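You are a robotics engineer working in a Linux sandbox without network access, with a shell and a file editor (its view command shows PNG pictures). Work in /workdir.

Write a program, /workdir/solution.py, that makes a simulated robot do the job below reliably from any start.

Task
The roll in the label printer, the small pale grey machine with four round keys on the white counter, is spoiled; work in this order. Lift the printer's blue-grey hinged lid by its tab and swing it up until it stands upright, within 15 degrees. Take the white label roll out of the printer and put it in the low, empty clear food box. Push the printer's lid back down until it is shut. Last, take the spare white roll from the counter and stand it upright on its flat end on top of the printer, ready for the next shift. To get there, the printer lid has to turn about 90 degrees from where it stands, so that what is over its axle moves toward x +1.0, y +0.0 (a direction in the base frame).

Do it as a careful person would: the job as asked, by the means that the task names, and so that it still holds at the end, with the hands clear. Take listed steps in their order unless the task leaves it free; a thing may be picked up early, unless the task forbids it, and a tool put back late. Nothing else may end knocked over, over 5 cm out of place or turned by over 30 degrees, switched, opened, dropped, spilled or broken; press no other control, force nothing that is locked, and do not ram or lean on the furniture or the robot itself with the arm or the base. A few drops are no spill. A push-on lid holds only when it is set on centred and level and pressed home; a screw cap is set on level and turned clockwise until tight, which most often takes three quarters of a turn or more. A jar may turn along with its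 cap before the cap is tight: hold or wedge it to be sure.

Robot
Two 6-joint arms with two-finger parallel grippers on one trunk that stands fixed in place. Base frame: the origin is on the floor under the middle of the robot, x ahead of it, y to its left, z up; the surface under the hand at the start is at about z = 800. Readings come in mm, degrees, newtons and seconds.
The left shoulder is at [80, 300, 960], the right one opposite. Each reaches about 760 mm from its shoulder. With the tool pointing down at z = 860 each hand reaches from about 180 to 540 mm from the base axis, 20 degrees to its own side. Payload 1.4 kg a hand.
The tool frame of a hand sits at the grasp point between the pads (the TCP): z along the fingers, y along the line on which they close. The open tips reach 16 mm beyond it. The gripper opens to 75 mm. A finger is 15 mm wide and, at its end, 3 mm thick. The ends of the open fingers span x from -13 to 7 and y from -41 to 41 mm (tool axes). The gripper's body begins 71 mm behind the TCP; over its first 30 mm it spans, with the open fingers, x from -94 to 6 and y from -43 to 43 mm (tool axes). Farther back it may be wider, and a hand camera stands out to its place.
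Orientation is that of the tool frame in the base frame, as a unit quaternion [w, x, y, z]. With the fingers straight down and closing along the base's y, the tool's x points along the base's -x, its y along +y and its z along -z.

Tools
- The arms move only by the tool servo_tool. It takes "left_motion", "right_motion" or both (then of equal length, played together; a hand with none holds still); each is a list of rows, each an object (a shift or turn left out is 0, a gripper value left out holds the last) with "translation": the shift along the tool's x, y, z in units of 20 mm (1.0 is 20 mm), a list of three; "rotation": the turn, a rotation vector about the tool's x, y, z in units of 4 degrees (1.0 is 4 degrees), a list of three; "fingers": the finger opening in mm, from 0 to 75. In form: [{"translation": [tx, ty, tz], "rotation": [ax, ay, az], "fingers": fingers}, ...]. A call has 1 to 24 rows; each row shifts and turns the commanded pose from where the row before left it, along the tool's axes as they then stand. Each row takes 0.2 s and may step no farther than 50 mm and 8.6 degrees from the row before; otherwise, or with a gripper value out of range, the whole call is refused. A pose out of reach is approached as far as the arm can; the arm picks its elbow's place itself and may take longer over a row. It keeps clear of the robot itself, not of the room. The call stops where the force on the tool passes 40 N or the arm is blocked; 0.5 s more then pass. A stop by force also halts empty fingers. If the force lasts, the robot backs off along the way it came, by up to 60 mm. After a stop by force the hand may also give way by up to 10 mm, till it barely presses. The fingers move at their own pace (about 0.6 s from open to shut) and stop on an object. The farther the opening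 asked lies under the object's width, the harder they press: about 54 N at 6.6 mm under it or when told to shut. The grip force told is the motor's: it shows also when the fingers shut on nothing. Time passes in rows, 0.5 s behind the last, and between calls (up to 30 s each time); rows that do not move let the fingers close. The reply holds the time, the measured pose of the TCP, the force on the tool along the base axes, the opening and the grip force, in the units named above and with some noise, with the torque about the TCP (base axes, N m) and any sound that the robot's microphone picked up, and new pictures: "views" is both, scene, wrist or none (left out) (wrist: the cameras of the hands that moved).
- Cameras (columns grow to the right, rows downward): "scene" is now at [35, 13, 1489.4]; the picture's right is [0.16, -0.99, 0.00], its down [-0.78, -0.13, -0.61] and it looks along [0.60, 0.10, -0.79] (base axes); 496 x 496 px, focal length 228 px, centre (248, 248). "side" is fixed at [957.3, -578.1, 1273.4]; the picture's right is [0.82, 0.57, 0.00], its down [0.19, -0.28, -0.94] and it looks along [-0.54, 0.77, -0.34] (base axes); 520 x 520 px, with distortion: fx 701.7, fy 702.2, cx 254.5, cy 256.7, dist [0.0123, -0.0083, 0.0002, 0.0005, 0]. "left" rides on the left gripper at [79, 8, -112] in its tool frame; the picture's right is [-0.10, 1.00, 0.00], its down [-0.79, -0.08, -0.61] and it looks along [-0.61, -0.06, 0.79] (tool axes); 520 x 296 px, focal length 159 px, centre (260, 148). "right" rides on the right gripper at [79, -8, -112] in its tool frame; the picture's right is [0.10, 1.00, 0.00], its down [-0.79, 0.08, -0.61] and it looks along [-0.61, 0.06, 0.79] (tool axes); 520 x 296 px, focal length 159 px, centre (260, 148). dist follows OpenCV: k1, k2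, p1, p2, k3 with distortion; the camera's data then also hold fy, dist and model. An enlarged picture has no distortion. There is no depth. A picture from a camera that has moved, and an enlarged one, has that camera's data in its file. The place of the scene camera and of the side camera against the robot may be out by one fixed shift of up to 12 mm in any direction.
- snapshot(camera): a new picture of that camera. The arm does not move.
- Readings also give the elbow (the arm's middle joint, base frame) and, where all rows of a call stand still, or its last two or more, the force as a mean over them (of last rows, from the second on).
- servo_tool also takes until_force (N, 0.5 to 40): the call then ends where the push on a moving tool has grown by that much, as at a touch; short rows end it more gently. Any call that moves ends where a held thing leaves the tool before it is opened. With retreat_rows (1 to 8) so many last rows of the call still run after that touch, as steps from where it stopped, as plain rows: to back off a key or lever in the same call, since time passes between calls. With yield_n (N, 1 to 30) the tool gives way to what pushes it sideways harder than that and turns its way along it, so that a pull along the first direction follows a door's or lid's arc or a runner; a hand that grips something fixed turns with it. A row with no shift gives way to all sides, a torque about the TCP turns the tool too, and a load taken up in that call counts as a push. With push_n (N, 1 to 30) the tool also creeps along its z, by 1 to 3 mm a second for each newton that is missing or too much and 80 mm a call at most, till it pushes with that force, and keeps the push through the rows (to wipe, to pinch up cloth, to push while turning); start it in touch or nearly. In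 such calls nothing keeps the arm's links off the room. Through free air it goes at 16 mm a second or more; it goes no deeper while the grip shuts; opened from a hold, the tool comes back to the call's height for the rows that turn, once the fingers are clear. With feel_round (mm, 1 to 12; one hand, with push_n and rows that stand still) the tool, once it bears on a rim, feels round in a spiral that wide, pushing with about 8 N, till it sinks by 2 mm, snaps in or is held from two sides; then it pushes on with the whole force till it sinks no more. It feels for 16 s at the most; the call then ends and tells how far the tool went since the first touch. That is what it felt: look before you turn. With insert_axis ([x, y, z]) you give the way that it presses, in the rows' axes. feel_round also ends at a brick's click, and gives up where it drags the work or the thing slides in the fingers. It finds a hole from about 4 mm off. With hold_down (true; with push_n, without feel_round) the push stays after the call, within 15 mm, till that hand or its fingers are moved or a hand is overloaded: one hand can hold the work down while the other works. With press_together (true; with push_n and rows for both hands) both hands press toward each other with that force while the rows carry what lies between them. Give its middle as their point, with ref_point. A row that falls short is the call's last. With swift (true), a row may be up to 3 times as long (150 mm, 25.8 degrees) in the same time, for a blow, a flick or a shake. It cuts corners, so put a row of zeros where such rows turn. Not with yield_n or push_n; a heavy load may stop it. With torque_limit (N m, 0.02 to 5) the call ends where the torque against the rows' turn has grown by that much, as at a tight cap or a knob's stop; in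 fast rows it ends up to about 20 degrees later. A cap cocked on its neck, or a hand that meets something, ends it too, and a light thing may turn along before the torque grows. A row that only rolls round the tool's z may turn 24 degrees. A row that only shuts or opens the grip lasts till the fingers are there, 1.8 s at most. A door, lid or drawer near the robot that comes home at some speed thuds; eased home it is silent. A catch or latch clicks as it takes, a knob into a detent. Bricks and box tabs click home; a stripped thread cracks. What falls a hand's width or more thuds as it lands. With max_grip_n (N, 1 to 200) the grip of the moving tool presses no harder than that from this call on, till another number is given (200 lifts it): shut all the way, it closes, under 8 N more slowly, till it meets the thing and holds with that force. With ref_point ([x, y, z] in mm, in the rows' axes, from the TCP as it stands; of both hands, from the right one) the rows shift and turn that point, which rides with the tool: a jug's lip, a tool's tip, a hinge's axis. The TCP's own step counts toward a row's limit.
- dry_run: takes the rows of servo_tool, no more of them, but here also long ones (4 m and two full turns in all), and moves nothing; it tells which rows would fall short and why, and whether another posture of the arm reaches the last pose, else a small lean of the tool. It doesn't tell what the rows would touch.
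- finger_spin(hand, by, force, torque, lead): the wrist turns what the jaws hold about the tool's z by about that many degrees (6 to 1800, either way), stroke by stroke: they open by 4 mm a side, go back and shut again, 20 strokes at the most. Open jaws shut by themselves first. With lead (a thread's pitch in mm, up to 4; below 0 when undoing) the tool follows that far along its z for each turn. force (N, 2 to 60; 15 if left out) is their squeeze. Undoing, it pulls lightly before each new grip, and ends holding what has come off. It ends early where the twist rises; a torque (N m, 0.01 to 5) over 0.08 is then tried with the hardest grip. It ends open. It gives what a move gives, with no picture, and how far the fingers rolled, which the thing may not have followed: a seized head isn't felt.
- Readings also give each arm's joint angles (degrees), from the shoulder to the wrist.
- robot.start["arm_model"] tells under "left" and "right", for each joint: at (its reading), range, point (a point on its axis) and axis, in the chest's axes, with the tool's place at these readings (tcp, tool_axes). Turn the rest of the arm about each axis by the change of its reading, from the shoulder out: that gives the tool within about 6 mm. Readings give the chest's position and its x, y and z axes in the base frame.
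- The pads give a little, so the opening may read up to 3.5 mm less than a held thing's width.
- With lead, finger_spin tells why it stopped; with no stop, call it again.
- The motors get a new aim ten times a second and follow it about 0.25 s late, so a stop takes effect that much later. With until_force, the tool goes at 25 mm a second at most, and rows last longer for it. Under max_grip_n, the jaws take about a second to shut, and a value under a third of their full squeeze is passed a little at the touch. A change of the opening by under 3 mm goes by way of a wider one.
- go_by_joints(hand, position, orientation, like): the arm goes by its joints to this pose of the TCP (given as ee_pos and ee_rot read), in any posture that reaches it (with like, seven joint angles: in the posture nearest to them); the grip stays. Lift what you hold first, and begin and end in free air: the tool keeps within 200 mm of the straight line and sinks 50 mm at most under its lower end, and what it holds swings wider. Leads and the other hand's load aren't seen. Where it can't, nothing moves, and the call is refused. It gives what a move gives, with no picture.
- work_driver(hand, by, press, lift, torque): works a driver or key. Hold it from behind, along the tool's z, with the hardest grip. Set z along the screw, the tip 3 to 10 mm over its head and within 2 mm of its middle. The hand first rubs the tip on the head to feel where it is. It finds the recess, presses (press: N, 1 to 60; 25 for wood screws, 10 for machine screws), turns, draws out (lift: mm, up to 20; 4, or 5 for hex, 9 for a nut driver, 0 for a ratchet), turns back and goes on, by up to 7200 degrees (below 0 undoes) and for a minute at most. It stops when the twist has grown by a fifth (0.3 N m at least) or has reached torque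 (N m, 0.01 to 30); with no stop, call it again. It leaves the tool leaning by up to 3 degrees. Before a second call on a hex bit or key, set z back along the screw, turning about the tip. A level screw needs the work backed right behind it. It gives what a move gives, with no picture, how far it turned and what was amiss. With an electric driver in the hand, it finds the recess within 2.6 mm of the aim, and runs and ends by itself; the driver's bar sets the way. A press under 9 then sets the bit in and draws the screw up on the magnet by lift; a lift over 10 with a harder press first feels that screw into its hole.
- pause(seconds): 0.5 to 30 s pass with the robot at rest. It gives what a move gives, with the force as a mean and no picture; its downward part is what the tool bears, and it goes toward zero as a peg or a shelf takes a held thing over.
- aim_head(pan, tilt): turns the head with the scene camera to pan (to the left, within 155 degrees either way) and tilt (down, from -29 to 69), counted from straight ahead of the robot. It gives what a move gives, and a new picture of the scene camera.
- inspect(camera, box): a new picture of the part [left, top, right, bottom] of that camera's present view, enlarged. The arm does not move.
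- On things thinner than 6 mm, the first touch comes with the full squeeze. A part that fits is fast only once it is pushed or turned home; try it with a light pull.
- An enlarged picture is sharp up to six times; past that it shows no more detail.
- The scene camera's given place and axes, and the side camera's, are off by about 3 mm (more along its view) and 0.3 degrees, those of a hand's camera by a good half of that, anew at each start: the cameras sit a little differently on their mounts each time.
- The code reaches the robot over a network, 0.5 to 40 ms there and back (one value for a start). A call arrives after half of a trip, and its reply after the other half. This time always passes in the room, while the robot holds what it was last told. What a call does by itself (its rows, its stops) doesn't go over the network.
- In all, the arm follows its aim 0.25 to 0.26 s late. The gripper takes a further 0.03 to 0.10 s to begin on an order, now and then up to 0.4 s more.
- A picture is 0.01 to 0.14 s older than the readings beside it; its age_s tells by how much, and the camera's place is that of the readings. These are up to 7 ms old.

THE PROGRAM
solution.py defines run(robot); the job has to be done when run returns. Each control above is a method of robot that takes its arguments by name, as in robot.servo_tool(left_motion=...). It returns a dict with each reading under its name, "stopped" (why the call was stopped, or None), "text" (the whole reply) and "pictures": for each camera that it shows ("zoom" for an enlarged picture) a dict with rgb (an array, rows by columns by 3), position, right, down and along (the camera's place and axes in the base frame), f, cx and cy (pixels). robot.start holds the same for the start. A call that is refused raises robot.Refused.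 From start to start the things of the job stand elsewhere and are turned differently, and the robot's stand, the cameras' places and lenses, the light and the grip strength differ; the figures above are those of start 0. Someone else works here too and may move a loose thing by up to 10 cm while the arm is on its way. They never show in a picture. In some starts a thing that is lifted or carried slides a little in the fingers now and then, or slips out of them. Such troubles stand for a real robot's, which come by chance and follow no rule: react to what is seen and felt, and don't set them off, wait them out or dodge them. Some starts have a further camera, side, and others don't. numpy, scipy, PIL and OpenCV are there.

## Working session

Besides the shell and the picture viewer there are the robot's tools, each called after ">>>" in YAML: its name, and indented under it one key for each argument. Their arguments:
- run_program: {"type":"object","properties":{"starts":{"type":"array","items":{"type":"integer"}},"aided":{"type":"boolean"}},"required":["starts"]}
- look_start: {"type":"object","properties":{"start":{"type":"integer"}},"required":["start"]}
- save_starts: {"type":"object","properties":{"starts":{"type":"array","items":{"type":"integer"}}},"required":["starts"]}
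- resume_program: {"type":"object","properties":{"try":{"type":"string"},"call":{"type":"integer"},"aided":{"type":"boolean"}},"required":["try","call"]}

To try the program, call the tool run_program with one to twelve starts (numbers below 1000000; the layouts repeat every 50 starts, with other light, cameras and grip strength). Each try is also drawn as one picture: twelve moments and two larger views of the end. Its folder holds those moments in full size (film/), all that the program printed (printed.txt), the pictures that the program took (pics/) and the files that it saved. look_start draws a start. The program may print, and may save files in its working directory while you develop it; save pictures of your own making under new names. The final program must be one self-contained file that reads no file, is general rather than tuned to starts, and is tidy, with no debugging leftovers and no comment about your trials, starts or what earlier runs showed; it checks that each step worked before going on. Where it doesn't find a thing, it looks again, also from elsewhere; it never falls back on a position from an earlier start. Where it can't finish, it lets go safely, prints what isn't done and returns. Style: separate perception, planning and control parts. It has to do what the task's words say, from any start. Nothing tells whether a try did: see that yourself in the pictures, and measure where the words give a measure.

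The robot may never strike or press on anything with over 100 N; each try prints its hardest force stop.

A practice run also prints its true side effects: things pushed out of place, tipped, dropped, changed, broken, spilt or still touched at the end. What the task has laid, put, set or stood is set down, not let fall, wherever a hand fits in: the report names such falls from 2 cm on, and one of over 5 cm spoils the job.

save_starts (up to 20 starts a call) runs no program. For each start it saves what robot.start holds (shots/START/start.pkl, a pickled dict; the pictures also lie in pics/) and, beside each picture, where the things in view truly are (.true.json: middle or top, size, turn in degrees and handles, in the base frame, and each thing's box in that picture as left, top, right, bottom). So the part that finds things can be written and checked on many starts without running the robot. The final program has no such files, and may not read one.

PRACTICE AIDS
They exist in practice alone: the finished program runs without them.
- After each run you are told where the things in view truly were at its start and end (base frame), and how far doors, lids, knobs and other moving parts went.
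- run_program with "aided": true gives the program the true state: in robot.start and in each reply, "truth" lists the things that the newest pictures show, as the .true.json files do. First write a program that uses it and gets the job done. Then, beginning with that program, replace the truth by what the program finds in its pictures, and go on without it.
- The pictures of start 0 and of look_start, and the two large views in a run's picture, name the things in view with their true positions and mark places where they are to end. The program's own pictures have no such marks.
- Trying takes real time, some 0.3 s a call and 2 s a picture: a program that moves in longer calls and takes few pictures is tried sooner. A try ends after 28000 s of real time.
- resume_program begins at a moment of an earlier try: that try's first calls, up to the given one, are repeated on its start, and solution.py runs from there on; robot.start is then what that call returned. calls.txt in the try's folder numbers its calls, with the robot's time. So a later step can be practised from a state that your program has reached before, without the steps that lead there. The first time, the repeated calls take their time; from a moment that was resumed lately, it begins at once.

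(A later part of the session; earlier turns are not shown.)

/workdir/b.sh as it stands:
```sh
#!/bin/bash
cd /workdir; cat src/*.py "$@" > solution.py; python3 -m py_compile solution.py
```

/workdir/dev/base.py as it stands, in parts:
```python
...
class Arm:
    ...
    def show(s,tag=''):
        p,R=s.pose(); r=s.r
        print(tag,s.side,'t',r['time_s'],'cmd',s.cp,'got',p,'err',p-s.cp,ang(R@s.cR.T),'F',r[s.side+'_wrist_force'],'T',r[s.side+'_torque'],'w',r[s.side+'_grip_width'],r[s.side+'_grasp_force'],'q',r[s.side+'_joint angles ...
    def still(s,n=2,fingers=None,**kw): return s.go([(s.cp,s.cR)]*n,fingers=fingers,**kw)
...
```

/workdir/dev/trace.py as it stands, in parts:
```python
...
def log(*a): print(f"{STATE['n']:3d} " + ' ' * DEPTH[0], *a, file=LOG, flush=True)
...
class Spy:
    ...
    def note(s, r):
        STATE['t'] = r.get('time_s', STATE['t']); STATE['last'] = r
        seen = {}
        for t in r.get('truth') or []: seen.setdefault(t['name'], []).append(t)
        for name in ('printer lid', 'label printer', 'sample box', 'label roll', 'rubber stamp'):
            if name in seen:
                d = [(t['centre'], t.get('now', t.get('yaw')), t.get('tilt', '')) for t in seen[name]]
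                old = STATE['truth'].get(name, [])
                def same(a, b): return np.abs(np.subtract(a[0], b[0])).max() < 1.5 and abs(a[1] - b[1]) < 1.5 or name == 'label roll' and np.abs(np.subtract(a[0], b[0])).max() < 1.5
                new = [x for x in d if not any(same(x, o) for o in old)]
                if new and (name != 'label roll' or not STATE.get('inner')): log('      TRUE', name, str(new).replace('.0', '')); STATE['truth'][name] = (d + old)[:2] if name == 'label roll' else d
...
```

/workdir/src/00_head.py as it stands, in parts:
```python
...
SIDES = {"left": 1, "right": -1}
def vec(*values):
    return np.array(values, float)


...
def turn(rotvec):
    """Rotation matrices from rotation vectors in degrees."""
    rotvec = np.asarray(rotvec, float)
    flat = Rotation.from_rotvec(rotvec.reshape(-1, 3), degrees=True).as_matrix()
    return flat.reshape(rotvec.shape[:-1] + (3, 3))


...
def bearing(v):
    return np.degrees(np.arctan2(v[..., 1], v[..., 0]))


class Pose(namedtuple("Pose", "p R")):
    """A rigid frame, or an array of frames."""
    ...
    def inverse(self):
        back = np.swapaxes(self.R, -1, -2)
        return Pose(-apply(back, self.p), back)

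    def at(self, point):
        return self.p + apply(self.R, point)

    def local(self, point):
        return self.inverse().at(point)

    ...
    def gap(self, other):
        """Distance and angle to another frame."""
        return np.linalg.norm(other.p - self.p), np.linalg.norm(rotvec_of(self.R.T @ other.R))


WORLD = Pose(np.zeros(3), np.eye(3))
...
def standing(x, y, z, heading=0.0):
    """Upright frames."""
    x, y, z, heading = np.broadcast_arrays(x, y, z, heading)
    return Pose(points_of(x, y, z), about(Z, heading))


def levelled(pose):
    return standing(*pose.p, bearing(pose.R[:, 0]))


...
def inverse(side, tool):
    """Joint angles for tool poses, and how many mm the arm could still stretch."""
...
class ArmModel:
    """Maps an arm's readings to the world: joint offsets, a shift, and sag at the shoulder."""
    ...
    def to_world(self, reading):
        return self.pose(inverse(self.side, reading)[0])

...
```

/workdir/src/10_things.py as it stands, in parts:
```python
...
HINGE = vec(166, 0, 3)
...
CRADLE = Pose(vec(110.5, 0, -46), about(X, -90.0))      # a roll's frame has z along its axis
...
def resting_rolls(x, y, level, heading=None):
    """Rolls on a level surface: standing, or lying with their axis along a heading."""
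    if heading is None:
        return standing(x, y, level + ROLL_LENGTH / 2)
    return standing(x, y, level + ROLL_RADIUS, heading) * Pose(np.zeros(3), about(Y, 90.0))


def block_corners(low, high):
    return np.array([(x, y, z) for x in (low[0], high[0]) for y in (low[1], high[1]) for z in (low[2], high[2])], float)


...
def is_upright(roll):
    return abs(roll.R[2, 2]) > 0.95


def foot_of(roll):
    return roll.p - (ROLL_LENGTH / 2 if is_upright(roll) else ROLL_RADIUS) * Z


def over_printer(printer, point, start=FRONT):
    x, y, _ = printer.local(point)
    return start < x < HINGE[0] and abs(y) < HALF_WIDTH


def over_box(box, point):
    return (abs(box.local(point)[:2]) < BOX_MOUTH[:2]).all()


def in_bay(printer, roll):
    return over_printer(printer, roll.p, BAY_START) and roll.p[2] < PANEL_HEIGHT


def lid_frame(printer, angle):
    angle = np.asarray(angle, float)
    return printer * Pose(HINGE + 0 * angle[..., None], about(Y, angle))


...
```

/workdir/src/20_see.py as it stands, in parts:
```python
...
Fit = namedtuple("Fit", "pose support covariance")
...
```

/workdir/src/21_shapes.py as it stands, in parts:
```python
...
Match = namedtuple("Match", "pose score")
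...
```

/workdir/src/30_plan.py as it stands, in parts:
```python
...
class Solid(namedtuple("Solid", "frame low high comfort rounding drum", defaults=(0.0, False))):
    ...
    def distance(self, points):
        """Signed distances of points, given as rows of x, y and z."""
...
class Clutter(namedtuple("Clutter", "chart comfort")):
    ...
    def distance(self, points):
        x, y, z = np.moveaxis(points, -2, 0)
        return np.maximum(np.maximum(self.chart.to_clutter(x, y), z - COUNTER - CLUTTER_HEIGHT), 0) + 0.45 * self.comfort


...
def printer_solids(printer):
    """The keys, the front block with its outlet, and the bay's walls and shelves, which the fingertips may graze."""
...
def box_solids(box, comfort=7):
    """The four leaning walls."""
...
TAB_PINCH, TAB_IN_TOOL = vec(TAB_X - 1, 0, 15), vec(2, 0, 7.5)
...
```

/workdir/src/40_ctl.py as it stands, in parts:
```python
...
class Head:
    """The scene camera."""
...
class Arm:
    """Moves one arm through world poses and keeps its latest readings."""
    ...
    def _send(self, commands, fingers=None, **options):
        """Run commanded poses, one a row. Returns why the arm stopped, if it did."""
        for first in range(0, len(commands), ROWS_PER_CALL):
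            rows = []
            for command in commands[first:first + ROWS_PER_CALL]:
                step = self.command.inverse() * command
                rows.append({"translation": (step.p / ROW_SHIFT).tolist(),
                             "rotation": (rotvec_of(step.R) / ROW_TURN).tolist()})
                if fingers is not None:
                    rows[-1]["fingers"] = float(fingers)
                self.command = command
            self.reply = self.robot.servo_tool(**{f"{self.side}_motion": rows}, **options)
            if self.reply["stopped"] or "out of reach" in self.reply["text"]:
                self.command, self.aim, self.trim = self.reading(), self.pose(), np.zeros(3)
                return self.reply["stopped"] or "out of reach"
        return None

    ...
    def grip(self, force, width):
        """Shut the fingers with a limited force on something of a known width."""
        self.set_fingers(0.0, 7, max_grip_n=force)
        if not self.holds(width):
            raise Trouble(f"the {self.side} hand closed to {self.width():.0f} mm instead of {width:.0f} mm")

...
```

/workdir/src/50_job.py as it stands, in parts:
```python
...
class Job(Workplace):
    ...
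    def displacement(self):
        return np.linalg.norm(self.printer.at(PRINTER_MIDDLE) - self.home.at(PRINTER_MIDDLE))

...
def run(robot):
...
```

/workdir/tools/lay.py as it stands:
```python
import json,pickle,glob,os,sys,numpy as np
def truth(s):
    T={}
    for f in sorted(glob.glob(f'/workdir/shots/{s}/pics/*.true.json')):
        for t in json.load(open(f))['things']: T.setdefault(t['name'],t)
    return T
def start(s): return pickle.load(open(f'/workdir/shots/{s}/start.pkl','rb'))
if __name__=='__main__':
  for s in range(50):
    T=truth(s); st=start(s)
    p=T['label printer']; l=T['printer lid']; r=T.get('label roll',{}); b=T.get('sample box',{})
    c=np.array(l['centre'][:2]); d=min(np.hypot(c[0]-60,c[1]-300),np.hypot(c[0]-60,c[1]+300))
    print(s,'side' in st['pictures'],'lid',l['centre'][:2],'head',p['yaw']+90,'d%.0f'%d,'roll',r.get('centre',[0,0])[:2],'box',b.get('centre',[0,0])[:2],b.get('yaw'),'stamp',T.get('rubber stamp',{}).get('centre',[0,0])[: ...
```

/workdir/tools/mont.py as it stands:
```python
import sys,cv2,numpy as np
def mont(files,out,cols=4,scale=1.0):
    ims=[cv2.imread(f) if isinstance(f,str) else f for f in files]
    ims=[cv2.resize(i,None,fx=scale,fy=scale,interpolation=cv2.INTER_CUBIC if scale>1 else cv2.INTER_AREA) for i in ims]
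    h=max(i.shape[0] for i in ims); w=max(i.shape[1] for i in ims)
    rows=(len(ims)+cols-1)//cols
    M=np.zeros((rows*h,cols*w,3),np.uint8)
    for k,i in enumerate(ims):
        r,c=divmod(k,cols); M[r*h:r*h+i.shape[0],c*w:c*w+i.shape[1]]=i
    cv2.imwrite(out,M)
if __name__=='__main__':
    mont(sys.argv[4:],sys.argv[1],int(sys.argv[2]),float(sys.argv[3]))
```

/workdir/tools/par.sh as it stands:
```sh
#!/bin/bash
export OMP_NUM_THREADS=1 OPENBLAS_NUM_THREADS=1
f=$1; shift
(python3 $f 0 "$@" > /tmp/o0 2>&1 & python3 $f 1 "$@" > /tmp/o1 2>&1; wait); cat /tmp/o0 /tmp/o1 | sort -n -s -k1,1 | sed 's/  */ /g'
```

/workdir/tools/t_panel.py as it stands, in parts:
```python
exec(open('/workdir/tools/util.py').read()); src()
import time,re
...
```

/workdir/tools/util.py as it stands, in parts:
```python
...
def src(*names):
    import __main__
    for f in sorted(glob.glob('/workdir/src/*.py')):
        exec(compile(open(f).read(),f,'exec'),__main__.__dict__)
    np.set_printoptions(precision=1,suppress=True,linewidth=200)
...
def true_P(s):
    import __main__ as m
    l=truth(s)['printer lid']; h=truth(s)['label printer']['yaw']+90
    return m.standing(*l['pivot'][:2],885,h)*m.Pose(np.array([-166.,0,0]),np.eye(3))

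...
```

```bash
cd /workdir && cat > tools/mock.py <<'E'
# kinematic mock: python3 tools/mock.py PART layouts... [drop]
exec(open('/workdir/tools/util.py').read()); src()
import time,io,contextlib
os.chdir('/tmp')
W=type('W',(),{})()
class FakeView:
    def __init__(s): s.camera=WORLD
    def hide(s,p): pass
class Robot:
    class Refused(Exception): pass
    def __init__(s,lay):
        s.start=start(lay); s.cmd={}; s.w={'left':75.,'right':75.}; s.t=0
        for side in SIDES:
            w,x,y,z=s.start[side+'_ee_rot']; s.cmd[side]=Pose(vec(*s.start[side+'_ee_pos']),Rotation.from_quat([x,y,z,w]).as_matrix())
    def reply(s,stopped=None):
        r=dict(stopped=stopped,text='',time_s=s.t)
        for side in SIDES:
            q=Rotation.from_matrix(s.cmd[side].R).as_quat(); r[side+'_ee_pos']=list(s.cmd[side].p); r[side+'_ee_rot']=[q[3],*q[:3]]; r[side+'_grip_width']=s.w[side]; r[side+'_wrist_force']=[0,0,0]
        return r
    def servo_tool(s,**k):
        for side in SIDES:
            rows=k.get(side+'_motion')
            if not rows: continue
            assert 1<=len(rows)<=24
            s.t+=0.2*len(rows)+.55; a=W.job.arms[side]
            for r in rows:
                t,ro=vec(*r['translation'])*20,vec(*r['rotation'])*4
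                assert np.linalg.norm(t)<50 and np.linalg.norm(ro)<8.6
                s.cmd[side]=s.cmd[side]*Pose(t,turn(ro)); tool=a.model.to_world(s.cmd[side])
                if 'fingers' in r:
                    f=r['fingers']
                    if f==0 and s.w[side]>60:
                        near=[n for n,p in W.rolls.items() if np.linalg.norm(p.p-tool.p)<36]
                        if near: W.held=(side,near[0],tool.inverse()*W.rolls[near[0]]); s.w[side]=58. if abs(W.held[2].R[1,2])>.7 else 54.; W.grips+=1; W.since=0
                        elif np.linalg.norm(lid_frame(W.printer,W.lid).at(TAB_PINCH)-tool.p)<15: s.w[side]=50.; W.tab=(side,tool.inverse()*W.printer,k.get('max_grip_n'))
                        else: s.w[side]=0.
                    elif f>0:
                        s.w[side]=f
                        if W.held and W.held[0]==side: W.held=None
                        if W.tab and W.tab[0]==side: W.tab=None
                if W.held and W.held[0]==side:
                    W.rolls[W.held[1]]=tool*W.held[2]; W.since+=1
                    if W.drop and W.held[1]==W.drop[0] and W.since>14:
                        W.rolls[W.drop[0]]=W.drop[1]; W.drop=W.held=None; s.w[side]=0.; return s.reply('the held thing left the tool')
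                if W.tab and W.tab[0]==side:
                    if W.tab[2]>20:
                        P=levelled(tool*W.tab[1]); P=standing(*P.p[:2],885,bearing(P.R[:,0])); W.printer=P
                        if in_bay(P,W.rolls['old']) or True:
                            if W.rolls['old'].p[2]>835 and W.rolls['old'].p[2]<845: W.rolls['old']=P*CRADLE
                    else:
                        x,_,z=W.printer.local(tool.at(TAB_IN_TOOL))-HINGE; W.lid=np.degrees(np.arctan2(z,-x)-np.arctan2(TAB_PINCH[2],-TAB_PINCH[0]))
        return s.reply()
Head.aim=lambda s,pan:None
Head.look=lambda s,p:FakeView()
Arm.look=lambda s,p:FakeView()
def search_panel(v,r): return W.printer
def fit_panel(v,g,s): return Fit(W.printer,1.,np.eye(6)*.1)
def lid_angle(v,p): return float(W.lid),2.
def find_box(v,c,r): return [Match(W.box,.8)] if (abs(W.box.p-c)[:2]<r).all() else []
def find_rolls(v,c,r,level,lying): return [Match(p,.8) for n,p in W.rolls.items() if (abs(p.p-c)[:2]<r).all() and abs(foot_of(p)[2]-level)<9 and is_upright(p)!=lying]
def fit_roll(v,g,s): return Match(g,.8 if W.rolls['old'].gap(g)[0]<8 else .1)
def fit_held_roll(v,t,g): return Match(g,.8)
ArmModel.learn=lambda s,*a:s.sightings.append(0)
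_C=Chart
class Chart(_C):
    def __init__(s,view,known):
        s.x,s.y=np.meshgrid(s.ORIGIN[0]+s.CELL*np.arange(170),s.ORIGIN[1]+s.CELL*np.arange(320)); eye=vec(35,0,1489)
        def paint(L):
            im=np.zeros(s.x.shape,np.uint8)
            for c in L:
                g=eye+(c-eye)*((800-eye[2])/(c[:,2:]-eye[2])); cv2.fillConvexPoly(im,cv2.convexHull(((g[:,:2]-s.ORIGIN)/4).astype(np.int32)),1)
            return im>0
        st=vec(*W.T['rubber stamp']['centre'][:2],800)
        cl=paint([st+block_corners((-16,-31,0),(16,31,25)),st+block_corners((-13,-13,0),(13,13,78)),st+block_corners((-72,-195,0),(135,-85,16)),st+block_corners((-245,-650,0),(78,-325,4))]); cov=paint(known); counter=s.x>st[0]-270
        s.clear=4*cv2.distanceTransform(np.uint8(~cl|cov),cv2.DIST_L2,5); s.room=4*cv2.distanceTransform(np.uint8(~cl&counter&~cov),cv2.DIST_L2,5)
_sc=Job.swing_cage
def sc(s,arm,plan,goal): _sc(s,arm,plan,goal); W.lid=goal if goal>20 else 0.
Job.swing_cage=sc
_i=Job.__init__
def ini(s,r): _i(s,r); W.job=s
Job.__init__=ini
NOTES=[]
def noted(f,n):
    def g(*a,**k):
        r=f(*a,**k); p=r if isinstance(r,Plan) else r[0]
        if n!='transit' and n!='look' or p.strain>.75: NOTES.append(f'{n}:{p.side[0]}{p.strain:.1f}'.replace('0.','.'))
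        return r
    return g
for n in list(globals()):
    if n.startswith('plan_'): globals()[n]=noted(globals()[n],n[5:])
part=int(sys.argv[1]); mode=sys.argv[3] if len(sys.argv)>3 else ''
lays=eval(sys.argv[2])
for lay in list(lays)[part::2]:
    T=W.T=truth(lay); W.printer=true_P(lay); W.lid=0.; b=T['sample box']; W.box=standing(*b['centre'][:2],800,b['yaw']); W.held=W.tab=W.drop=None; W.grips=0
    W.rolls={'old':W.printer*CRADLE,'spare':resting_rolls(*T['label roll']['centre'][:2],800)}; rng=np.random.default_rng(lay)
    if mode:
        for _ in range(999):
            c=(W.rolls['spare'].p if mode=='spare' else (W.printer.at(CRADLE.p)+W.box.p)/2)+rng.normal(size=3)*60
            if c[0]>T['rubber stamp']['centre'][0]-245 and all(s.distance(vec(*c[:2],830)[:,None])[0]>35 for s in printer_solids(W.printer)+box_solids(W.box)) and not over_box(W.box,c) and not over_printer(W.printer,c): break
        W.drop=(mode,resting_rolls(*c[:2],800,rng.uniform(0,180) if rng.random()<.8 else None))
    NOTES.clear(); t=time.time(); r=Robot(lay); out=io.StringIO()
    with contextlib.redirect_stdout(out): run(r)
    txt=out.getvalue().strip().replace('\n',' | ')[:400]
    print(lay,txt,'grips',W.grips,'cpu %.0f robot %.0f'%(time.time()-t,r.t),'moved %.0f'%W.job.displacement(),' '.join(x for x in NOTES if txt!='Done.' or not x[-2:] in ('.0','.1','.2','.3') or '1.' in x),flush=True)
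E
time tools/par.sh tools/mock.py "[9,1,7,13,22,32]"
```

```text
1 Done. grips 2 cpu 59 robot 293 moved 0 pick:l.8 pick:r1.6 slide:r1.0 pick:r1.1
7 Done. grips 2 cpu 51 robot 206 moved 0 pick:l1.0 pick:l1.0 pick:r.5 pick:r.5 place:r.5 place:r.5
9 Done. grips 2 cpu 41 robot 188 moved 0 
13 Done. grips 2 cpu 56 robot 301 moved 0 pick:l2.8 pick:r3.4 slide:r.6 cage:l.8
22 Done. grips 2 cpu 49 robot 197 moved 0 pick:r2.5 cage:r1.1 cage:r.7
32 Done. grips 2 cpu 61 robot 289 moved 0 pick:l1.0 pick:r1.7 drag:l4.9 pick:l1.0 pick:l.7 pick:l.7 drag:l3.9
real	2m56.154s
user	5m8.079s
sys	0m5.904s
```

```bash
cd /workdir; ./b.sh dev/trace.py; wc -l solution.py; ls runs
```

```text
1908 solution.py
004_start4
005_start0
006_start9
007_start3
007_start9
008_start34
009_start48
010_start46
011_start63
011_start71
011_start82
012_start9
013_start3
013_start82
013_start9
```

>>> run_program:
  starts: [82,3,13,7,17,22]
  aided: true

```text
start 82: the program ran to its end; ended at 445 s after 204 calls; force stops 0; side effects: none; picture: runs/014_start82/film.png
truly, at the start (base frame, mm): printer lid middle [574.0, 122.0, 889.0], turned to -0.0 degrees (shut 0.0, open 105.0); sample box middle [484.0, 358.0, 830.0], turned 154.0 degrees; label roll middle [570.0, -158.0, 829.0], turned 175.0 degrees; label printer middle [555.0, 60.0, 842.0], turned -17.0 degrees; ink pad middle [650.0, -280.0, 808.0], turned -90.0 degrees; biscuit price key middle [484.0, 19.0, 887.0], slid to -0.0 (shut 0.0, open 2.0); rubber stamp middle [650.0, -140.0, 839.0], turned -90.0 degrees; left counter drawer middle [570.0, 210.0, 645.0], slid to 0.0 (shut 0.0, open 380.0); rusk price key middle [520.0, 9.0, 887.0], slid to -0.0 (shut 0.0, open 2.0); sweets price key middle [556.0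, -2.0, 887.0], slid to -0.0 (shut 0.0, open 2.0); right counter drawer middle [570.0, -470.0, 645.0], slid to 0.0 (shut 0.0, open 380.0); print key middle [592.0, -13.0, 887.0], slid to -0.0 (shut 0.0, open 2.0); shop scale tare button middle [746.0, 310.0, 864.0], slid to -0.0 (shut 0.0, open 2.0); old price card middle [747.0, -290.0, 800.0], turned -90.0 degrees; microfibre cloth middle [571.0, -631.0, 803.0], its own corners [[405.0, -461.0, 803.0], [403.0, -785.0, 804.0], [726.0, -793.0, 803.0], [728.0, -470.0, 805.0]], 100% lying open; empty roll core middle [725.0, -95.0, 808.0], turned -150.0 degrees
truly, at the end (base frame, mm): printer lid middle [558.0, 108.0, 889.0], turned to -0.0 degrees (shut 0.0, open 105.0); label roll middle [489.0, 362.0, 831.0], turned 65.0 degrees; sample box middle [484.0, 358.0, 830.0], turned 154.0 degrees; label roll middle [558.0, 105.0, 919.0], turned -168.0 degrees; label printer middle [537.0, 47.0, 842.0], turned -19.0 degrees; microfibre cloth middle [571.0, -631.0, 803.0], its own corners [[405.0, -461.0, 803.0], [403.0, -785.0, 804.0], [726.0, -793.0, 803.0], [728.0, -470.0, 805.0]], 100% lying open
truly, parts that move: printer lid turns from 0 (shut) to 105 (open) degrees: -0 at the start, -0 to 89.7 on the way, -0 at the end; biscuit price key slides from 0 (shut) to 2 (open) mm: -0 at the start, -0 to -0 on the way, -0 at the end; left counter drawer slides from 0 (shut) to 380 (open) mm: 0 at the start, 0 to 0 on the way, 0 at the end; rusk price key slides from 0 (shut) to 2 (open) mm: -0 at the start, -0 to -0 on the way, -0 at the end; sweets price key slides from 0 (shut) to 2 (open) mm: -0 at the start, -0 to -0 on the way, -0 at the end; right counter drawer slides from 0 (shut) to 380 (open) mm: 0 at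 the start, 0 to 0 on the way, 0 at the end; print key slides from 0 (shut) to 2 (open) mm: -0 at the start, -0 to -0 on the way, -0 at the end; shop scale tare button slides from 0 (shut) to 2 (open) mm: -0 at the start, -0 to -0 on the way, -0 at the end
Done.

start 3: the program ran to its end; ended at 460 s after 221 calls; force stops 0; side effects: none; picture: runs/014_start3/film.png
truly, at the start (base frame, mm): printer lid middle [546.0, -5.0, 889.0], turned to -0.0 degrees (shut 0.0, open 105.0); sample box middle [561.0, 231.0, 830.0], turned 74.0 degrees; label roll middle [519.0, -187.0, 829.0], turned -152.0 degrees; label printer middle [482.0, -6.0, 842.0], turned -89.0 degrees; ink pad middle [600.0, -330.0, 808.0], turned -90.0 degrees; rubber stamp middle [600.0, -190.0, 839.0], turned -90.0 degrees; print key middle [423.0, -64.0, 887.0], slid to -0.0 (shut 0.0, open 2.0); biscuit price key middle [421.0, 48.0, 887.0], slid to -0.0 (shut 0.0, open 2.0); sweets price key middle [422.0, -27.0, 887.0], slid to -0.0 (shut 0.0, open 2.0); rusk price key middle [422.0, 11.0, 887.0], slid to -0.0 (shut 0.0, open 2.0); shop scale tare button middle [696.0, 260.0, 864.0], slid to -0.0 (shut 0.0, open 2.0); left counter drawer middle [520.0, 160.0, 645.0], slid to 0.0 (shut 0.0, open 380.0); old price card middle [697.0, -340.0, 800.0], turned -90.0 degrees; empty roll core middle [674.0, -145.0, 808.0], turned -135.0 degrees; right counter drawer middle [520.0, -520.0, 645.0], slid to 0.0 (shut 0.0, open 380.0); label printer cord middle [700.0, -113.0, 820.0]
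truly, at the end (base frame, mm): printer lid middle [546.0, -5.0, 889.0], turned to -0.0 degrees (shut 0.0, open 105.0); label roll middle [560.0, 233.0, 831.0], turned 164.0 degrees; sample box middle [561.0, 231.0, 830.0], turned 74.0 degrees; label roll middle [545.0, -3.0, 919.0], turned -131.0 degrees; label printer middle [482.0, -6.0, 842.0], turned -89.0 degrees; scan key middle [515.0, 660.0, 829.0], slid to -0.0 (shut 0.0, open 2.0); price checker middle [530.0, 660.0, 814.0], turned -90.0 degrees; ink pad middle [600.0, -330.0, 808.0], turned -90.0 degrees; microfibre cloth middle [521.0, -681.0, 803.0], its own corners [[355.0, -511.0, 803.0], [353.0, -835.0, 804.0], [676.0, -843.0, 803.0], [678.0, -520.0, 805.0]], 100% lying open; print key middle [423.0, -64.0, 887.0], slid to -0.0 (shut 0.0, open 2.0)
truly, parts that move: printer lid turns from 0 (shut) to 105 (open) degrees: -0 at the start, -0 to 91 on the way, -0 at the end; print key slides from 0 (shut) to 2 (open) mm: -0 at the start, -0 to -0 on the way, -0 at the end; biscuit price key slides from 0 (shut) to 2 (open) mm: -0 at the start, -0 to -0 on the way, -0 at the end; sweets price key slides from 0 (shut) to 2 (open) mm: -0 at the start, -0 to -0 on the way, -0 at the end; rusk price key slides from 0 (shut) to 2 (open) mm: -0 at the start, -0 to -0 on the way, -0 at the end; shop scale tare button slides from 0 (shut) to 2 (open) mm: -0 at the start, -0 to -0 on the way, -0 at the end; left counter drawer slides from 0 (shut) to 380 (open) mm: 0 at the start, 0 to 0 on the way, 0 at the end; right counter drawer slides from 0 (shut) to 380 (open) mm: 0 at the start, 0 to 0 on the way, 0 at the end
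Trying again: the box is not where it was.
Trying again: the box is not where it was.
Done.

start 13: the program ran to its end; ended at 447 s after 208 calls; force stops 0; side effects: none; picture: runs/014_start13/film.png
truly, at the start (base frame, mm): printer lid middle [690.0, 7.0, 889.0], turned to -0.0 degrees (shut 0.0, open 105.0); sample box middle [552.0, 287.0, 830.0], turned 169.0 degrees; label roll middle [546.0, -273.0, 829.0], turned -44.0 degrees; label printer middle [630.0, 32.0, 842.0], turned -112.0 degrees; biscuit price key middle [596.0, 106.0, 887.0], slid to -0.0 (shut 0.0, open 2.0); rusk price key middle [582.0, 71.0, 887.0], slid to -0.0 (shut 0.0, open 2.0); sweets price key middle [568.0, 37.0, 887.0], slid to -0.0 (shut 0.0, open 2.0); print key middle [554.0, 2.0, 887.0], slid to -0.0 (shut 0.0, open 2.0); ink pad middle [750.0, -280.0, 808.0], turned -90.0 degrees; left counter drawer middle [670.0, 210.0, 645.0], slid to 0.0 (shut 0.0, open 380.0); rubber stamp middle [750.0, -140.0, 839.0], turned -90.0 degrees; right counter drawer middle [670.0, -470.0, 645.0], slid to 0.0 (shut 0.0, open 380.0); microfibre cloth middle [671.0, -631.0, 803.0], its own corners [[505.0, -461.0, 803.0], [503.0, -785.0, 804.0], [826.0, -793.0, 803.0], [828.0, -470.0, 805.0]], 100% lying open
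truly, at the end (base frame, mm): printer lid middle [659.0, 22.0, 889.0], turned to -0.0 degrees (shut 0.0, open 105.0); label roll middle [548.0, 284.0, 831.0], turned -163.0 degrees; sample box middle [552.0, 287.0, 830.0], turned 169.0 degrees; label roll middle [546.0, -273.0, 829.0], turned -44.0 degrees; label printer middle [599.0, 47.0, 842.0], turned -113.0 degrees
truly, parts that move: printer lid turns from 0 (shut) to 105 (open) degrees: -0 at the start, -0 to 89.2 on the way, -0 at the end; biscuit price key slides from 0 (shut) to 2 (open) mm: -0 at the start, -0 to -0 on the way, -0 at the end; rusk price key slides from 0 (shut) to 2 (open) mm: -0 at the start, -0 to -0 on the way, -0 at the end; sweets price key slides from 0 (shut) to 2 (open) mm: -0 at the start, -0 to -0 on the way, -0 at the end; print key slides from 0 (shut) to 2 (open) mm: -0 at the start, -0 to -0 on the way, -0 at the end; left counter drawer slides from 0 (shut) to 380 (open) mm: 0 at the start, 0 to 0 on the way, 0 at the end; right counter drawer slides from 0 (shut) to 380 (open) mm: 0 at the start, 0 to 0 on the way, 0 at the end; shop scale tare button slides from 0 (shut) to 2 (open) mm: -0 at the start, -0 to -0 on the way, -0 at the end
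Stopped: several tries have failed. Not done: leaving the printer in its place; standing the spare roll on the printer.

start 7: the program ran to its end; ended at 409 s after 169 calls; force stops 0; side effects: none; picture: runs/014_start7/film.png
truly, at the start (base frame, mm): printer lid middle [471.0, 31.0, 889.0], turned to -0.0 degrees (shut 0.0, open 105.0); sample box middle [455.0, 243.0, 830.0], turned -41.0 degrees; label roll middle [511.0, -230.0, 829.0], turned -109.0 degrees; label printer middle [452.0, -31.0, 842.0], turned -17.0 degrees; ink pad middle [600.0, -380.0, 808.0], turned -90.0 degrees; sweets price key middle [453.0, -93.0, 887.0], slid to -0.0 (shut 0.0, open 2.0); rubber stamp middle [600.0, -240.0, 839.0], turned -90.0 degrees; print key middle [489.0, -104.0, 887.0], slid to -0.0 (shut 0.0, open 2.0); rusk price key middle [417.0, -83.0, 887.0], slid to -0.0 (shut 0.0, open 2.0); biscuit price key middle [382.0, -72.0, 887.0], slid to -0.0 (shut 0.0, open 2.0); empty roll core middle [675.0, -195.0, 808.0], turned -150.0 degrees; shop scale tare button middle [696.0, 210.0, 864.0], slid to -0.0 (shut 0.0, open 2.0); old price card middle [697.0, -390.0, 800.0], turned -90.0 degrees; left counter drawer middle [520.0, 110.0, 645.0], slid to 0.0 (shut 0.0, open 380.0); scan key middle [515.0, 610.0, 829.0], slid to -0.0 (shut 0.0, open 2.0); price checker middle [530.0, 610.0, 814.0], turned -90.0 degrees
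truly, at the end (base frame, mm): printer lid middle [489.0, 92.0, 947.0], turned to 93.6 degrees (shut 0.0, open 105.0); label roll middle [432.0, -450.0, 827.0], turned -43.0 degrees; sample box middle [455.0, 243.0, 830.0], turned -41.0 degrees; label roll middle [511.0, -230.0, 829.0], turned -109.0 degrees; label printer middle [452.0, -31.0, 842.0], turned -17.0 degrees; scan key middle [515.0, 610.0, 829.0], slid to -0.0 (shut 0.0, open 2.0); price checker middle [530.0, 610.0, 814.0], turned -90.0 degrees; ink pad middle [600.0, -380.0, 808.0], turned -90.0 degrees; biscuit price key middle [382.0, -72.0, 887.0], slid to -0.0 (shut 0.0, open 2.0); rusk price key middle [417.0, -83.0, 887.0], slid to -0.0 (shut 0.0, open 2.0); sweets price key middle [453.0, -93.0, 887.0], slid to -0.0 (shut 0.0, open 2.0); print key middle [489.0, -104.0, 887.0], slid to -0.0 (shut 0.0, open 2.0); microfibre cloth middle [521.0, -731.0, 803.0], its own corners [[355.0, -561.0, 803.0], [353.0, -885.0, 804.0], [676.0, -893.0, 803.0], [678.0, -570.0, 805.0]], 100% lying open
truly, parts that move: printer lid turns from 0 (shut) to 105 (open) degrees: -0 at the start, -0 to 93.6 on the way, 93.6 at the end; sweets price key slides from 0 (shut) to 2 (open) mm: -0 at the start, -0 to -0 on the way, -0 at the end; print key slides from 0 (shut) to 2 (open) mm: -0 at the start, -0 to -0 on the way, -0 at the end; rusk price key slides from 0 (shut) to 2 (open) mm: -0 at the start, -0 to -0 on the way, -0 at the end; biscuit price key slides from 0 (shut) to 2 (open) mm: -0 at the start, -0 to -0 on the way, -0 at the end; shop scale tare button slides from 0 (shut) to 2 (open) mm: -0 at the start, -0 to -0 on the way, -0 at the end; left counter drawer slides from 0 (shut) to 380 (open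) mm: 0 at the start, 0 to 0 on the way, 0 at the end; scan key slides from 0 (shut) to 2 (open) mm: -0 at the start, -0 to -0 on the way, -0 at the end
Trying again: the right arm has no room or reach for its next move.
Trying again: the left arm has no room or reach for its next move.
Trying again: the old roll is not where it was.
Trying again: the old roll is not where it was.
Trying again: the left hand closed to 0 mm instead of 58 mm.
Trying again: the old roll is not where it was.
Stopped: several tries have failed. Not done: putting the old roll in the box; shutting the lid; leaving the printer in its place; standing the spare roll on the printer.

start 17: the program ran to its end; ended at 441 s after 207 calls; force stops 0; side effects: none; picture: runs/014_start17/film.png
truly, at the start (base frame, mm): printer lid middle [645.0, -54.0, 889.0], turned to -0.0 degrees (shut 0.0, open 105.0); sample box middle [560.0, 289.0, 830.0], turned 164.0 degrees; label roll middle [461.0, -340.0, 829.0], turned 128.0 degrees; label printer middle [581.0, -50.0, 842.0], turned -94.0 degrees; print key middle [518.0, -103.0, 887.0], slid to -0.0 (shut 0.0, open 2.0); sweets price key middle [520.0, -65.0, 887.0], slid to -0.0 (shut 0.0, open 2.0); rusk price key middle [522.0, -28.0, 887.0], slid to -0.0 (shut 0.0, open 2.0); rubber stamp middle [700.0, -290.0, 839.0], turned -90.0 degrees; biscuit price key middle [525.0, 10.0, 887.0], slid to -0.0 (shut 0.0, open 2.0); ink pad middle [700.0, -430.0, 808.0], turned -90.0 degrees; scan key middle [615.0, 560.0, 829.0], slid to -0.0 (shut 0.0, open 2.0); price checker middle [630.0, 560.0, 814.0], turned -90.0 degrees; empty roll core middle [775.0, -245.0, 808.0], turned -150.0 degrees; left counter drawer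 middle [620.0, 60.0, 645.0], slid to 0.0 (shut 0.0, open 380.0); label printer cord middle [788.0, -188.0, 812.0]; shop scale tare button middle [796.0, 160.0, 864.0], slid to -0.0 (shut 0.0, open 2.0)
truly, at the end (base frame, mm): printer lid middle [645.0, -54.0, 889.0], turned to -0.0 degrees (shut 0.0, open 105.0); label roll middle [556.0, 286.0, 831.0], turned -116.0 degrees; sample box middle [560.0, 289.0, 830.0], turned 164.0 degrees; label roll middle [647.0, -56.0, 919.0], turned 154.0 degrees; label printer middle [581.0, -50.0, 842.0], turned -94.0 degrees; scan key middle [615.0, 560.0, 829.0], slid to -0.0 (shut 0.0, open 2.0)
truly, parts that move: printer lid turns from 0 (shut) to 105 (open) degrees: -0 at the start, -0 to 90.8 on the way, -0 at the end; print key slides from 0 (shut) to 2 (open) mm: -0 at the start, -0 to -0 on the way, -0 at the end; sweets price key slides from 0 (shut) to 2 (open) mm: -0 at the start, -0 to -0 on the way, -0 at the end; rusk price key slides from 0 (shut) to 2 (open) mm: -0 at the start, -0 to -0 on the way, -0 at the end; biscuit price key slides from 0 (shut) to 2 (open) mm: -0 at the start, -0 to -0 on the way, -0 at the end; scan key slides from 0 (shut) to 2 (open) mm: -0 at the start, -0 to -0 on the way, -0 at the end; left counter drawer slides from 0 (shut) to 380 (open) mm: 0 at the start, 0 to 0 on the way, 0 at the end; shop scale tare button slides from 0 (shut) to 2 (open) mm: -0 at the start, -0 to -0 on the way, -0 at the end
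Trying again: the right arm was stopped: stopped in row 11 (right hand): the held thing left the tool; the commanded pose is now the measured one.
Done.

start 22: the program ran to its end; ended at 386 s after 180 calls; force stops 0; side effects: none; picture: runs/014_start22/film.png
truly, at the start (base frame, mm): printer lid middle [592.0, 143.0, 889.0], turned to -0.0 degrees (shut 0.0, open 105.0); sample box middle [537.0, 383.0, 830.0], turned -6.0 degrees; label roll middle [417.0, -189.0, 829.0], turned -80.0 degrees; label printer middle [535.0, 112.0, 842.0], turned -62.0 degrees; biscuit price key middle [456.0, 134.0, 887.0], slid to -0.0 (shut 0.0, open 2.0); rusk price key middle [474.0, 101.0, 887.0], slid to -0.0 (shut 0.0, open 2.0); sweets price key middle [491.0, 68.0, 887.0], slid to -0.0 (shut 0.0, open 2.0); ink pad middle [650.0, -330.0, 808.0], turned -90.0 degrees; rubber stamp middle [650.0, -190.0, 839.0], turned -90.0 degrees; print key middle [509.0, 34.0, 887.0], slid to -0.0 (shut 0.0, open 2.0); left counter drawer middle [570.0, 160.0, 645.0], slid to 0.0 (shut 0.0, open 380.0); shop scale tare button middle [746.0, 260.0, 864.0], slid to -0.0 (shut 0.0, open 2.0); old price card middle [747.0, -340.0, 800.0], turned -90.0 degrees; empty roll core middle [725.0, -145.0, 808.0], turned -150.0 degrees; right counter drawer middle [570.0, -520.0, 645.0], slid to 0.0 (shut 0.0, open 380.0); scan key middle [565.0, 660.0, 829.0], slid to -0.0 (shut 0.0, open 2.0)
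truly, at the end (base frame, mm): printer lid middle [592.0, 143.0, 889.0], turned to -0.0 degrees (shut 0.0, open 105.0); label roll middle [533.0, 378.0, 831.0], turned 77.0 degrees; sample box middle [537.0, 383.0, 830.0], turned -6.0 degrees; label roll middle [592.0, 143.0, 919.0], turned -49.0 degrees; label printer middle [535.0, 112.0, 842.0], turned -62.0 degrees; biscuit price key middle [456.0, 134.0, 887.0], slid to -0.0 (shut 0.0, open 2.0); scan key middle [565.0, 660.0, 829.0], slid to -0.0 (shut 0.0, open 2.0); rusk price key middle [474.0, 101.0, 887.0], slid to -0.0 (shut 0.0, open 2.0); price checker middle [580.0, 660.0, 814.0], turned -90.0 degrees
truly, parts that move: printer lid turns from 0 (shut) to 105 (open) degrees: -0 at the start, -0 to 92 on the way, -0 at the end; biscuit price key slides from 0 (shut) to 2 (open) mm: -0 at the start, -0 to -0 on the way, -0 at the end; rusk price key slides from 0 (shut) to 2 (open) mm: -0 at the start, -0 to -0 on the way, -0 at the end; sweets price key slides from 0 (shut) to 2 (open) mm: -0 at the start, -0 to -0 on the way, -0 at the end; print key slides from 0 (shut) to 2 (open) mm: -0 at the start, -0 to -0 on the way, -0 at the end; left counter drawer slides from 0 (shut) to 380 (open) mm: 0 at the start, 0 to 0 on the way, 0 at the end; shop scale tare button slides from 0 (shut) to 2 (open) mm: -0 at the start, -0 to -0 on the way, -0 at the end; right counter drawer slides from 0 (shut) to 380 (open) mm: 0 at the start, 0 to 0 on the way, 0 at the end
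Trying again: the right arm has no room or reach for its next move.
Done.
```

```bash
cd /workdir; tail -qn1 runs/014_start*/log.txt
```

```text
208  END robot time 446.9 real 955 cpu 71
207  END robot time 440.5 real 973 cpu 95
180  END robot time 385.9 real 838 cpu 85
221  END robot time 459.8 real 1085 cpu 104
169  END robot time 406.5 real 971 cpu 162
204  END robot time 444.5 real 1001 cpu 88
```

```bash
cd /workdir && cat > tools/lg.sh <<'E'
#!/bin/bash
# lg.sh run start from to
awk -v a=${3:-0} -v b=${4:-9999} '$1+0>=a && $1+0<=b' runs/$1_start$2/log.txt | sed -E 's/ax\[-?0.0, -?0.0, 1.0\] //g; s/ +/ /g; s/\[ /[/g; s/ \]/]/g; s/ hold\([^)]*\)$//; s/(plan_[a-z]+ [a-z]+) P\[[^]]*\]\/[-0-9.]+/\1/; s/fit_panel P\[[^]]*\]\/[-0-9.]+/fit_panel/; s/(enter_cage|swing_cage|take) ([a-z]+)( [a-z]+)? plan.*/\1 \2\3/' | cut -c1-${W:-170}
E
chmod +x tools/lg.sh; tools/lg.sh 014 13 30 75 | grep -v "TRUE printer lid"; echo ...; tools/lg.sh 014 13 150 | grep -v "TRUE printer lid"
```

```text
 31 fit_panel -> fit(P[599.4 49.8 885.4]/-22.8 1.00) 
 33 stand_back 
 33 find_printer 
 34 fit_panel -> fit(P[595.4 54.5 885.]/-22.3 1.00) 
 34 lid_angle P[595.4 54.5 885.]/-22.3 -> 0.50 2.11 
 34 draw_printer_near 
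 34 bay_strain 
 34 plan_pick left -> plan(left strain 2.53 cost 16.42 [29. -2.3 1.3 -1.7 0.5 -6. 0.7]) hold([-2.3 0. 29.]) 
 34 plan_pick right -> plan(right strain 3.45 cost 29.52 [28.5 7.9 12. -10.9 0.8 -21.2 1.4]) hold([7.9 0. 28.5]) 
 34 -> 2.53
 34 plan_slide left -> plan(left strain 0.12 cost 0.90 [64.7 150.9 1.2 29. 1.1 -0.3 1.5 0.5 7.5 1.4]) 
 34 plan_slide right -> plan(right strain 0.73 cost 2.79 [70. 212.6 2.5 29. 1.8 11.3 6.6 0.6 -3.5 1.3]) 
 34 drag_printer P[538.6 85.1 885.]/-21.1
 34 plan_drag left P[538.6 85.1 885.]/-21.1 -> plan(left strain 0.01 cost 0.05 [47.5]) 
 34 plan_drag right P[538.6 85.1 885.]/-21.1 -> plan(right strain 3.44 cost 57.47 [58.]) 
 38 fit_panel -> fit(P[596. 55.2 884.6]/-22.4 1.00) 
 38 plan_drag left P[538.6 85.1 885.]/-21.1 -> plan(left strain 0.01 cost 0.05 [47.5]) 
 38 pinch_tab left 45.00
 44 . enter l at [649.2 34. 909.7] miss [0.9 0.8 0.5] trim [1.1 3. -5.] F [-13. 5. -1.] w 74.9
 45 . grip l at [649.5 34.2 909.4] miss [1.2 1. 0.2] trim [1.1 3. -5.] F [-4. 2. -0.] w 49.6
 46 TRUE label printer [([593, 50, 842], -112, 0)]
 47 TRUE label printer [([581, 56, 842], -112, 0)]
 49 release_tab left
 51 stand_back 
 53 find_printer 
 54 fit_panel -> fit(P[546. 79.1 884.9]/-22.5 1.00) 
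 54 lid_angle P[546. 79.1 884.9]/-22.5 -> 1.00 2.11 
 54 bay_strain 
 54 plan_pick left -> plan(left strain 0.73 cost 1.15 [29. 1.4 -1.9 -1.7 0.7 6.1 0.9]) hold([1.4 0. 29.]) 
 54 plan_pick right -> plan(right strain 3.06 cost 23.63 [29. 3. 8.9 -7. 0.8 -20.8 1.3]) hold([3. 0. 29.]) 
 54 -> 0.73
 54 open_lid 
 54 lift_lid 
 54 plan_lift left -> plan(left strain 0.12 cost 0.43 [40.4 49.1 63.9 75.6]) 
 54 plan_lift right -> plan(right strain 2.51 cost 34.10 [58. 70. 80. 49.]) 
 54 plan_cage right 73.58 90.00 -> plan(right strain 0.00 cost 0.17 [31.4 98. 86.4 -73.5 -2.8 67.7 91.1 -13.7 54.9 93. 1.]) 
 58 fit_panel -> fit(P[543.9 81.1 885.4]/-22.2 0.81) 
 63 fit_panel -> fit(P[547. 78.7 885.3]/-22.5 1.00) 
 63 plan_lift left -> plan(left strain 0.14 cost 0.43 [42.1 55.6 64.1 75.7]) 
 63 plan_cage right 73.69 90.00 -> plan(right strain 0.00 cost 0.24 [36.9 95.1 81.5 -67.1 0.7 52.8 86.4 -16.6 44.7 94.2 6.5]) 
 63 pinch_tab left 12.00
 71 . enter l at [600.2 56.6 908.6] miss [0.5 -0.3 -1.4] trim [2.6 0.5 -4.4] F [-6. 3. -0.] w 74.9
 72 . grip l at [602.6 56.8 906.9] miss [2.9 -0.1 -3.] trim [2.6 0.5 -4.4] F [-4. 1. -1.] w 49.9
 75 enter_cage right
...
162 . enter l at [628.7 101.4 904.3] miss [1.8 -1.1 10.4] trim [-2.5 -0.6 0.4] F [9. -3. 4.] w 0.0
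163 stand_back 
167 find_printer 
168 fit_panel -> fit(P[546. 79. 885.]/-22.5 0.99) 
168 lid_angle P[546. 79. 885.]/-22.5 -> 1.00 2.10 
168 put_printer_back 
168 drag_printer P[595.4 54.5 885.]/-22.3
168 plan_drag left P[595.4 54.5 885.]/-22.3 -> plan(left strain 0.01 cost 0.05 [47.2]) 
168 plan_drag right P[595.4 54.5 885.]/-22.3 -> plan(right strain 3.42 cost 46.05 [58.]) 
171 fit_panel -> fit(P[546.4 79. 885.1]/-22.5 1.00) 
171 plan_drag left P[595.4 54.5 885.]/-22.3 -> plan(left strain 0.01 cost 0.05 [47.2]) 
171 pinch_tab left 45.00
177 . enter l at [599.9 56.4 911.] miss [1.1 -0.9 1.3] trim [2.4 0.2 -3.2] F [-1. 0. 1.] w 74.6
178 . grip l at [600.3 57.1 911.] miss [1.5 -0.2 1.3] trim [2.4 0.2 -3.2] F [0. -0. 2.] w 49.6
179 TRUE label printer [([588, 53, 842], -112, 0)]
180 TRUE label printer [([596, 49, 842], -113, 0)]
182 release_tab left
184 stand_back 
184 plan_transit left P[240. 450. 1010.]/-140.0 74.90 -> plan(left strain 0.77 cost 1.02 [0.5 2.7 -21.1 35. 0.1 -0. 1.6]) [3.5s]
186 find_printer 
187 fit_panel -> fit(P[561.5 72. 885.]/-22.9 1.00) 
187 lid_angle P[561.5 72. 885.]/-22.9 -> 1.00 2.12 
187 drag_printer P[595.4 54.5 885.]/-22.3
187 plan_drag left P[595.4 54.5 885.]/-22.3 -> plan(left strain 0.01 cost 0.05 [47.2]) 
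187 plan_drag right P[595.4 54.5 885.]/-22.3 -> plan(right strain 3.42 cost 50.69 [58.]) 
190 fit_panel -> fit(P[561.7 72.2 885.1]/-22.9 1.00) 
190 plan_drag left P[595.4 54.5 885.]/-22.3 -> plan(left strain 0.01 cost 0.05 [47.2]) 
190 pinch_tab left 45.00
198 . enter l at [614.8 49.4 907.7] miss [0.8 -0.6 -1.9] trim [1.8 0.8 -5.1] F [-4. 1. 0.] w 74.9
199 . grip l at [615.9 49.6 908.9] miss [1.8 -0.4 -0.7] trim [1.8 0.8 -5.1] F [-4. 0. 0.] w 49.6
201 TRUE label printer [([598, 48, 842], -113, 0)]
203 release_tab left
205 stand_back 
205 plan_transit left P[240. 450. 1010.]/-140.0 74.90 -> plan(left strain 0.77 cost 1.02 [0.5 -2. -20.5 35. -0.2 1.2 -0.5]) [3.7s]
207 find_printer 
208 fit_panel -> fit(P[564.7 70.7 885.]/-23.1 1.00) 
208 lid_angle P[564.7 70.7 885.]/-23.1 -> 1.00 2.12 
208 TROUBLE in put_printer_back several tries have failed
208 END robot time 446.9 real 955 cpu 71
```

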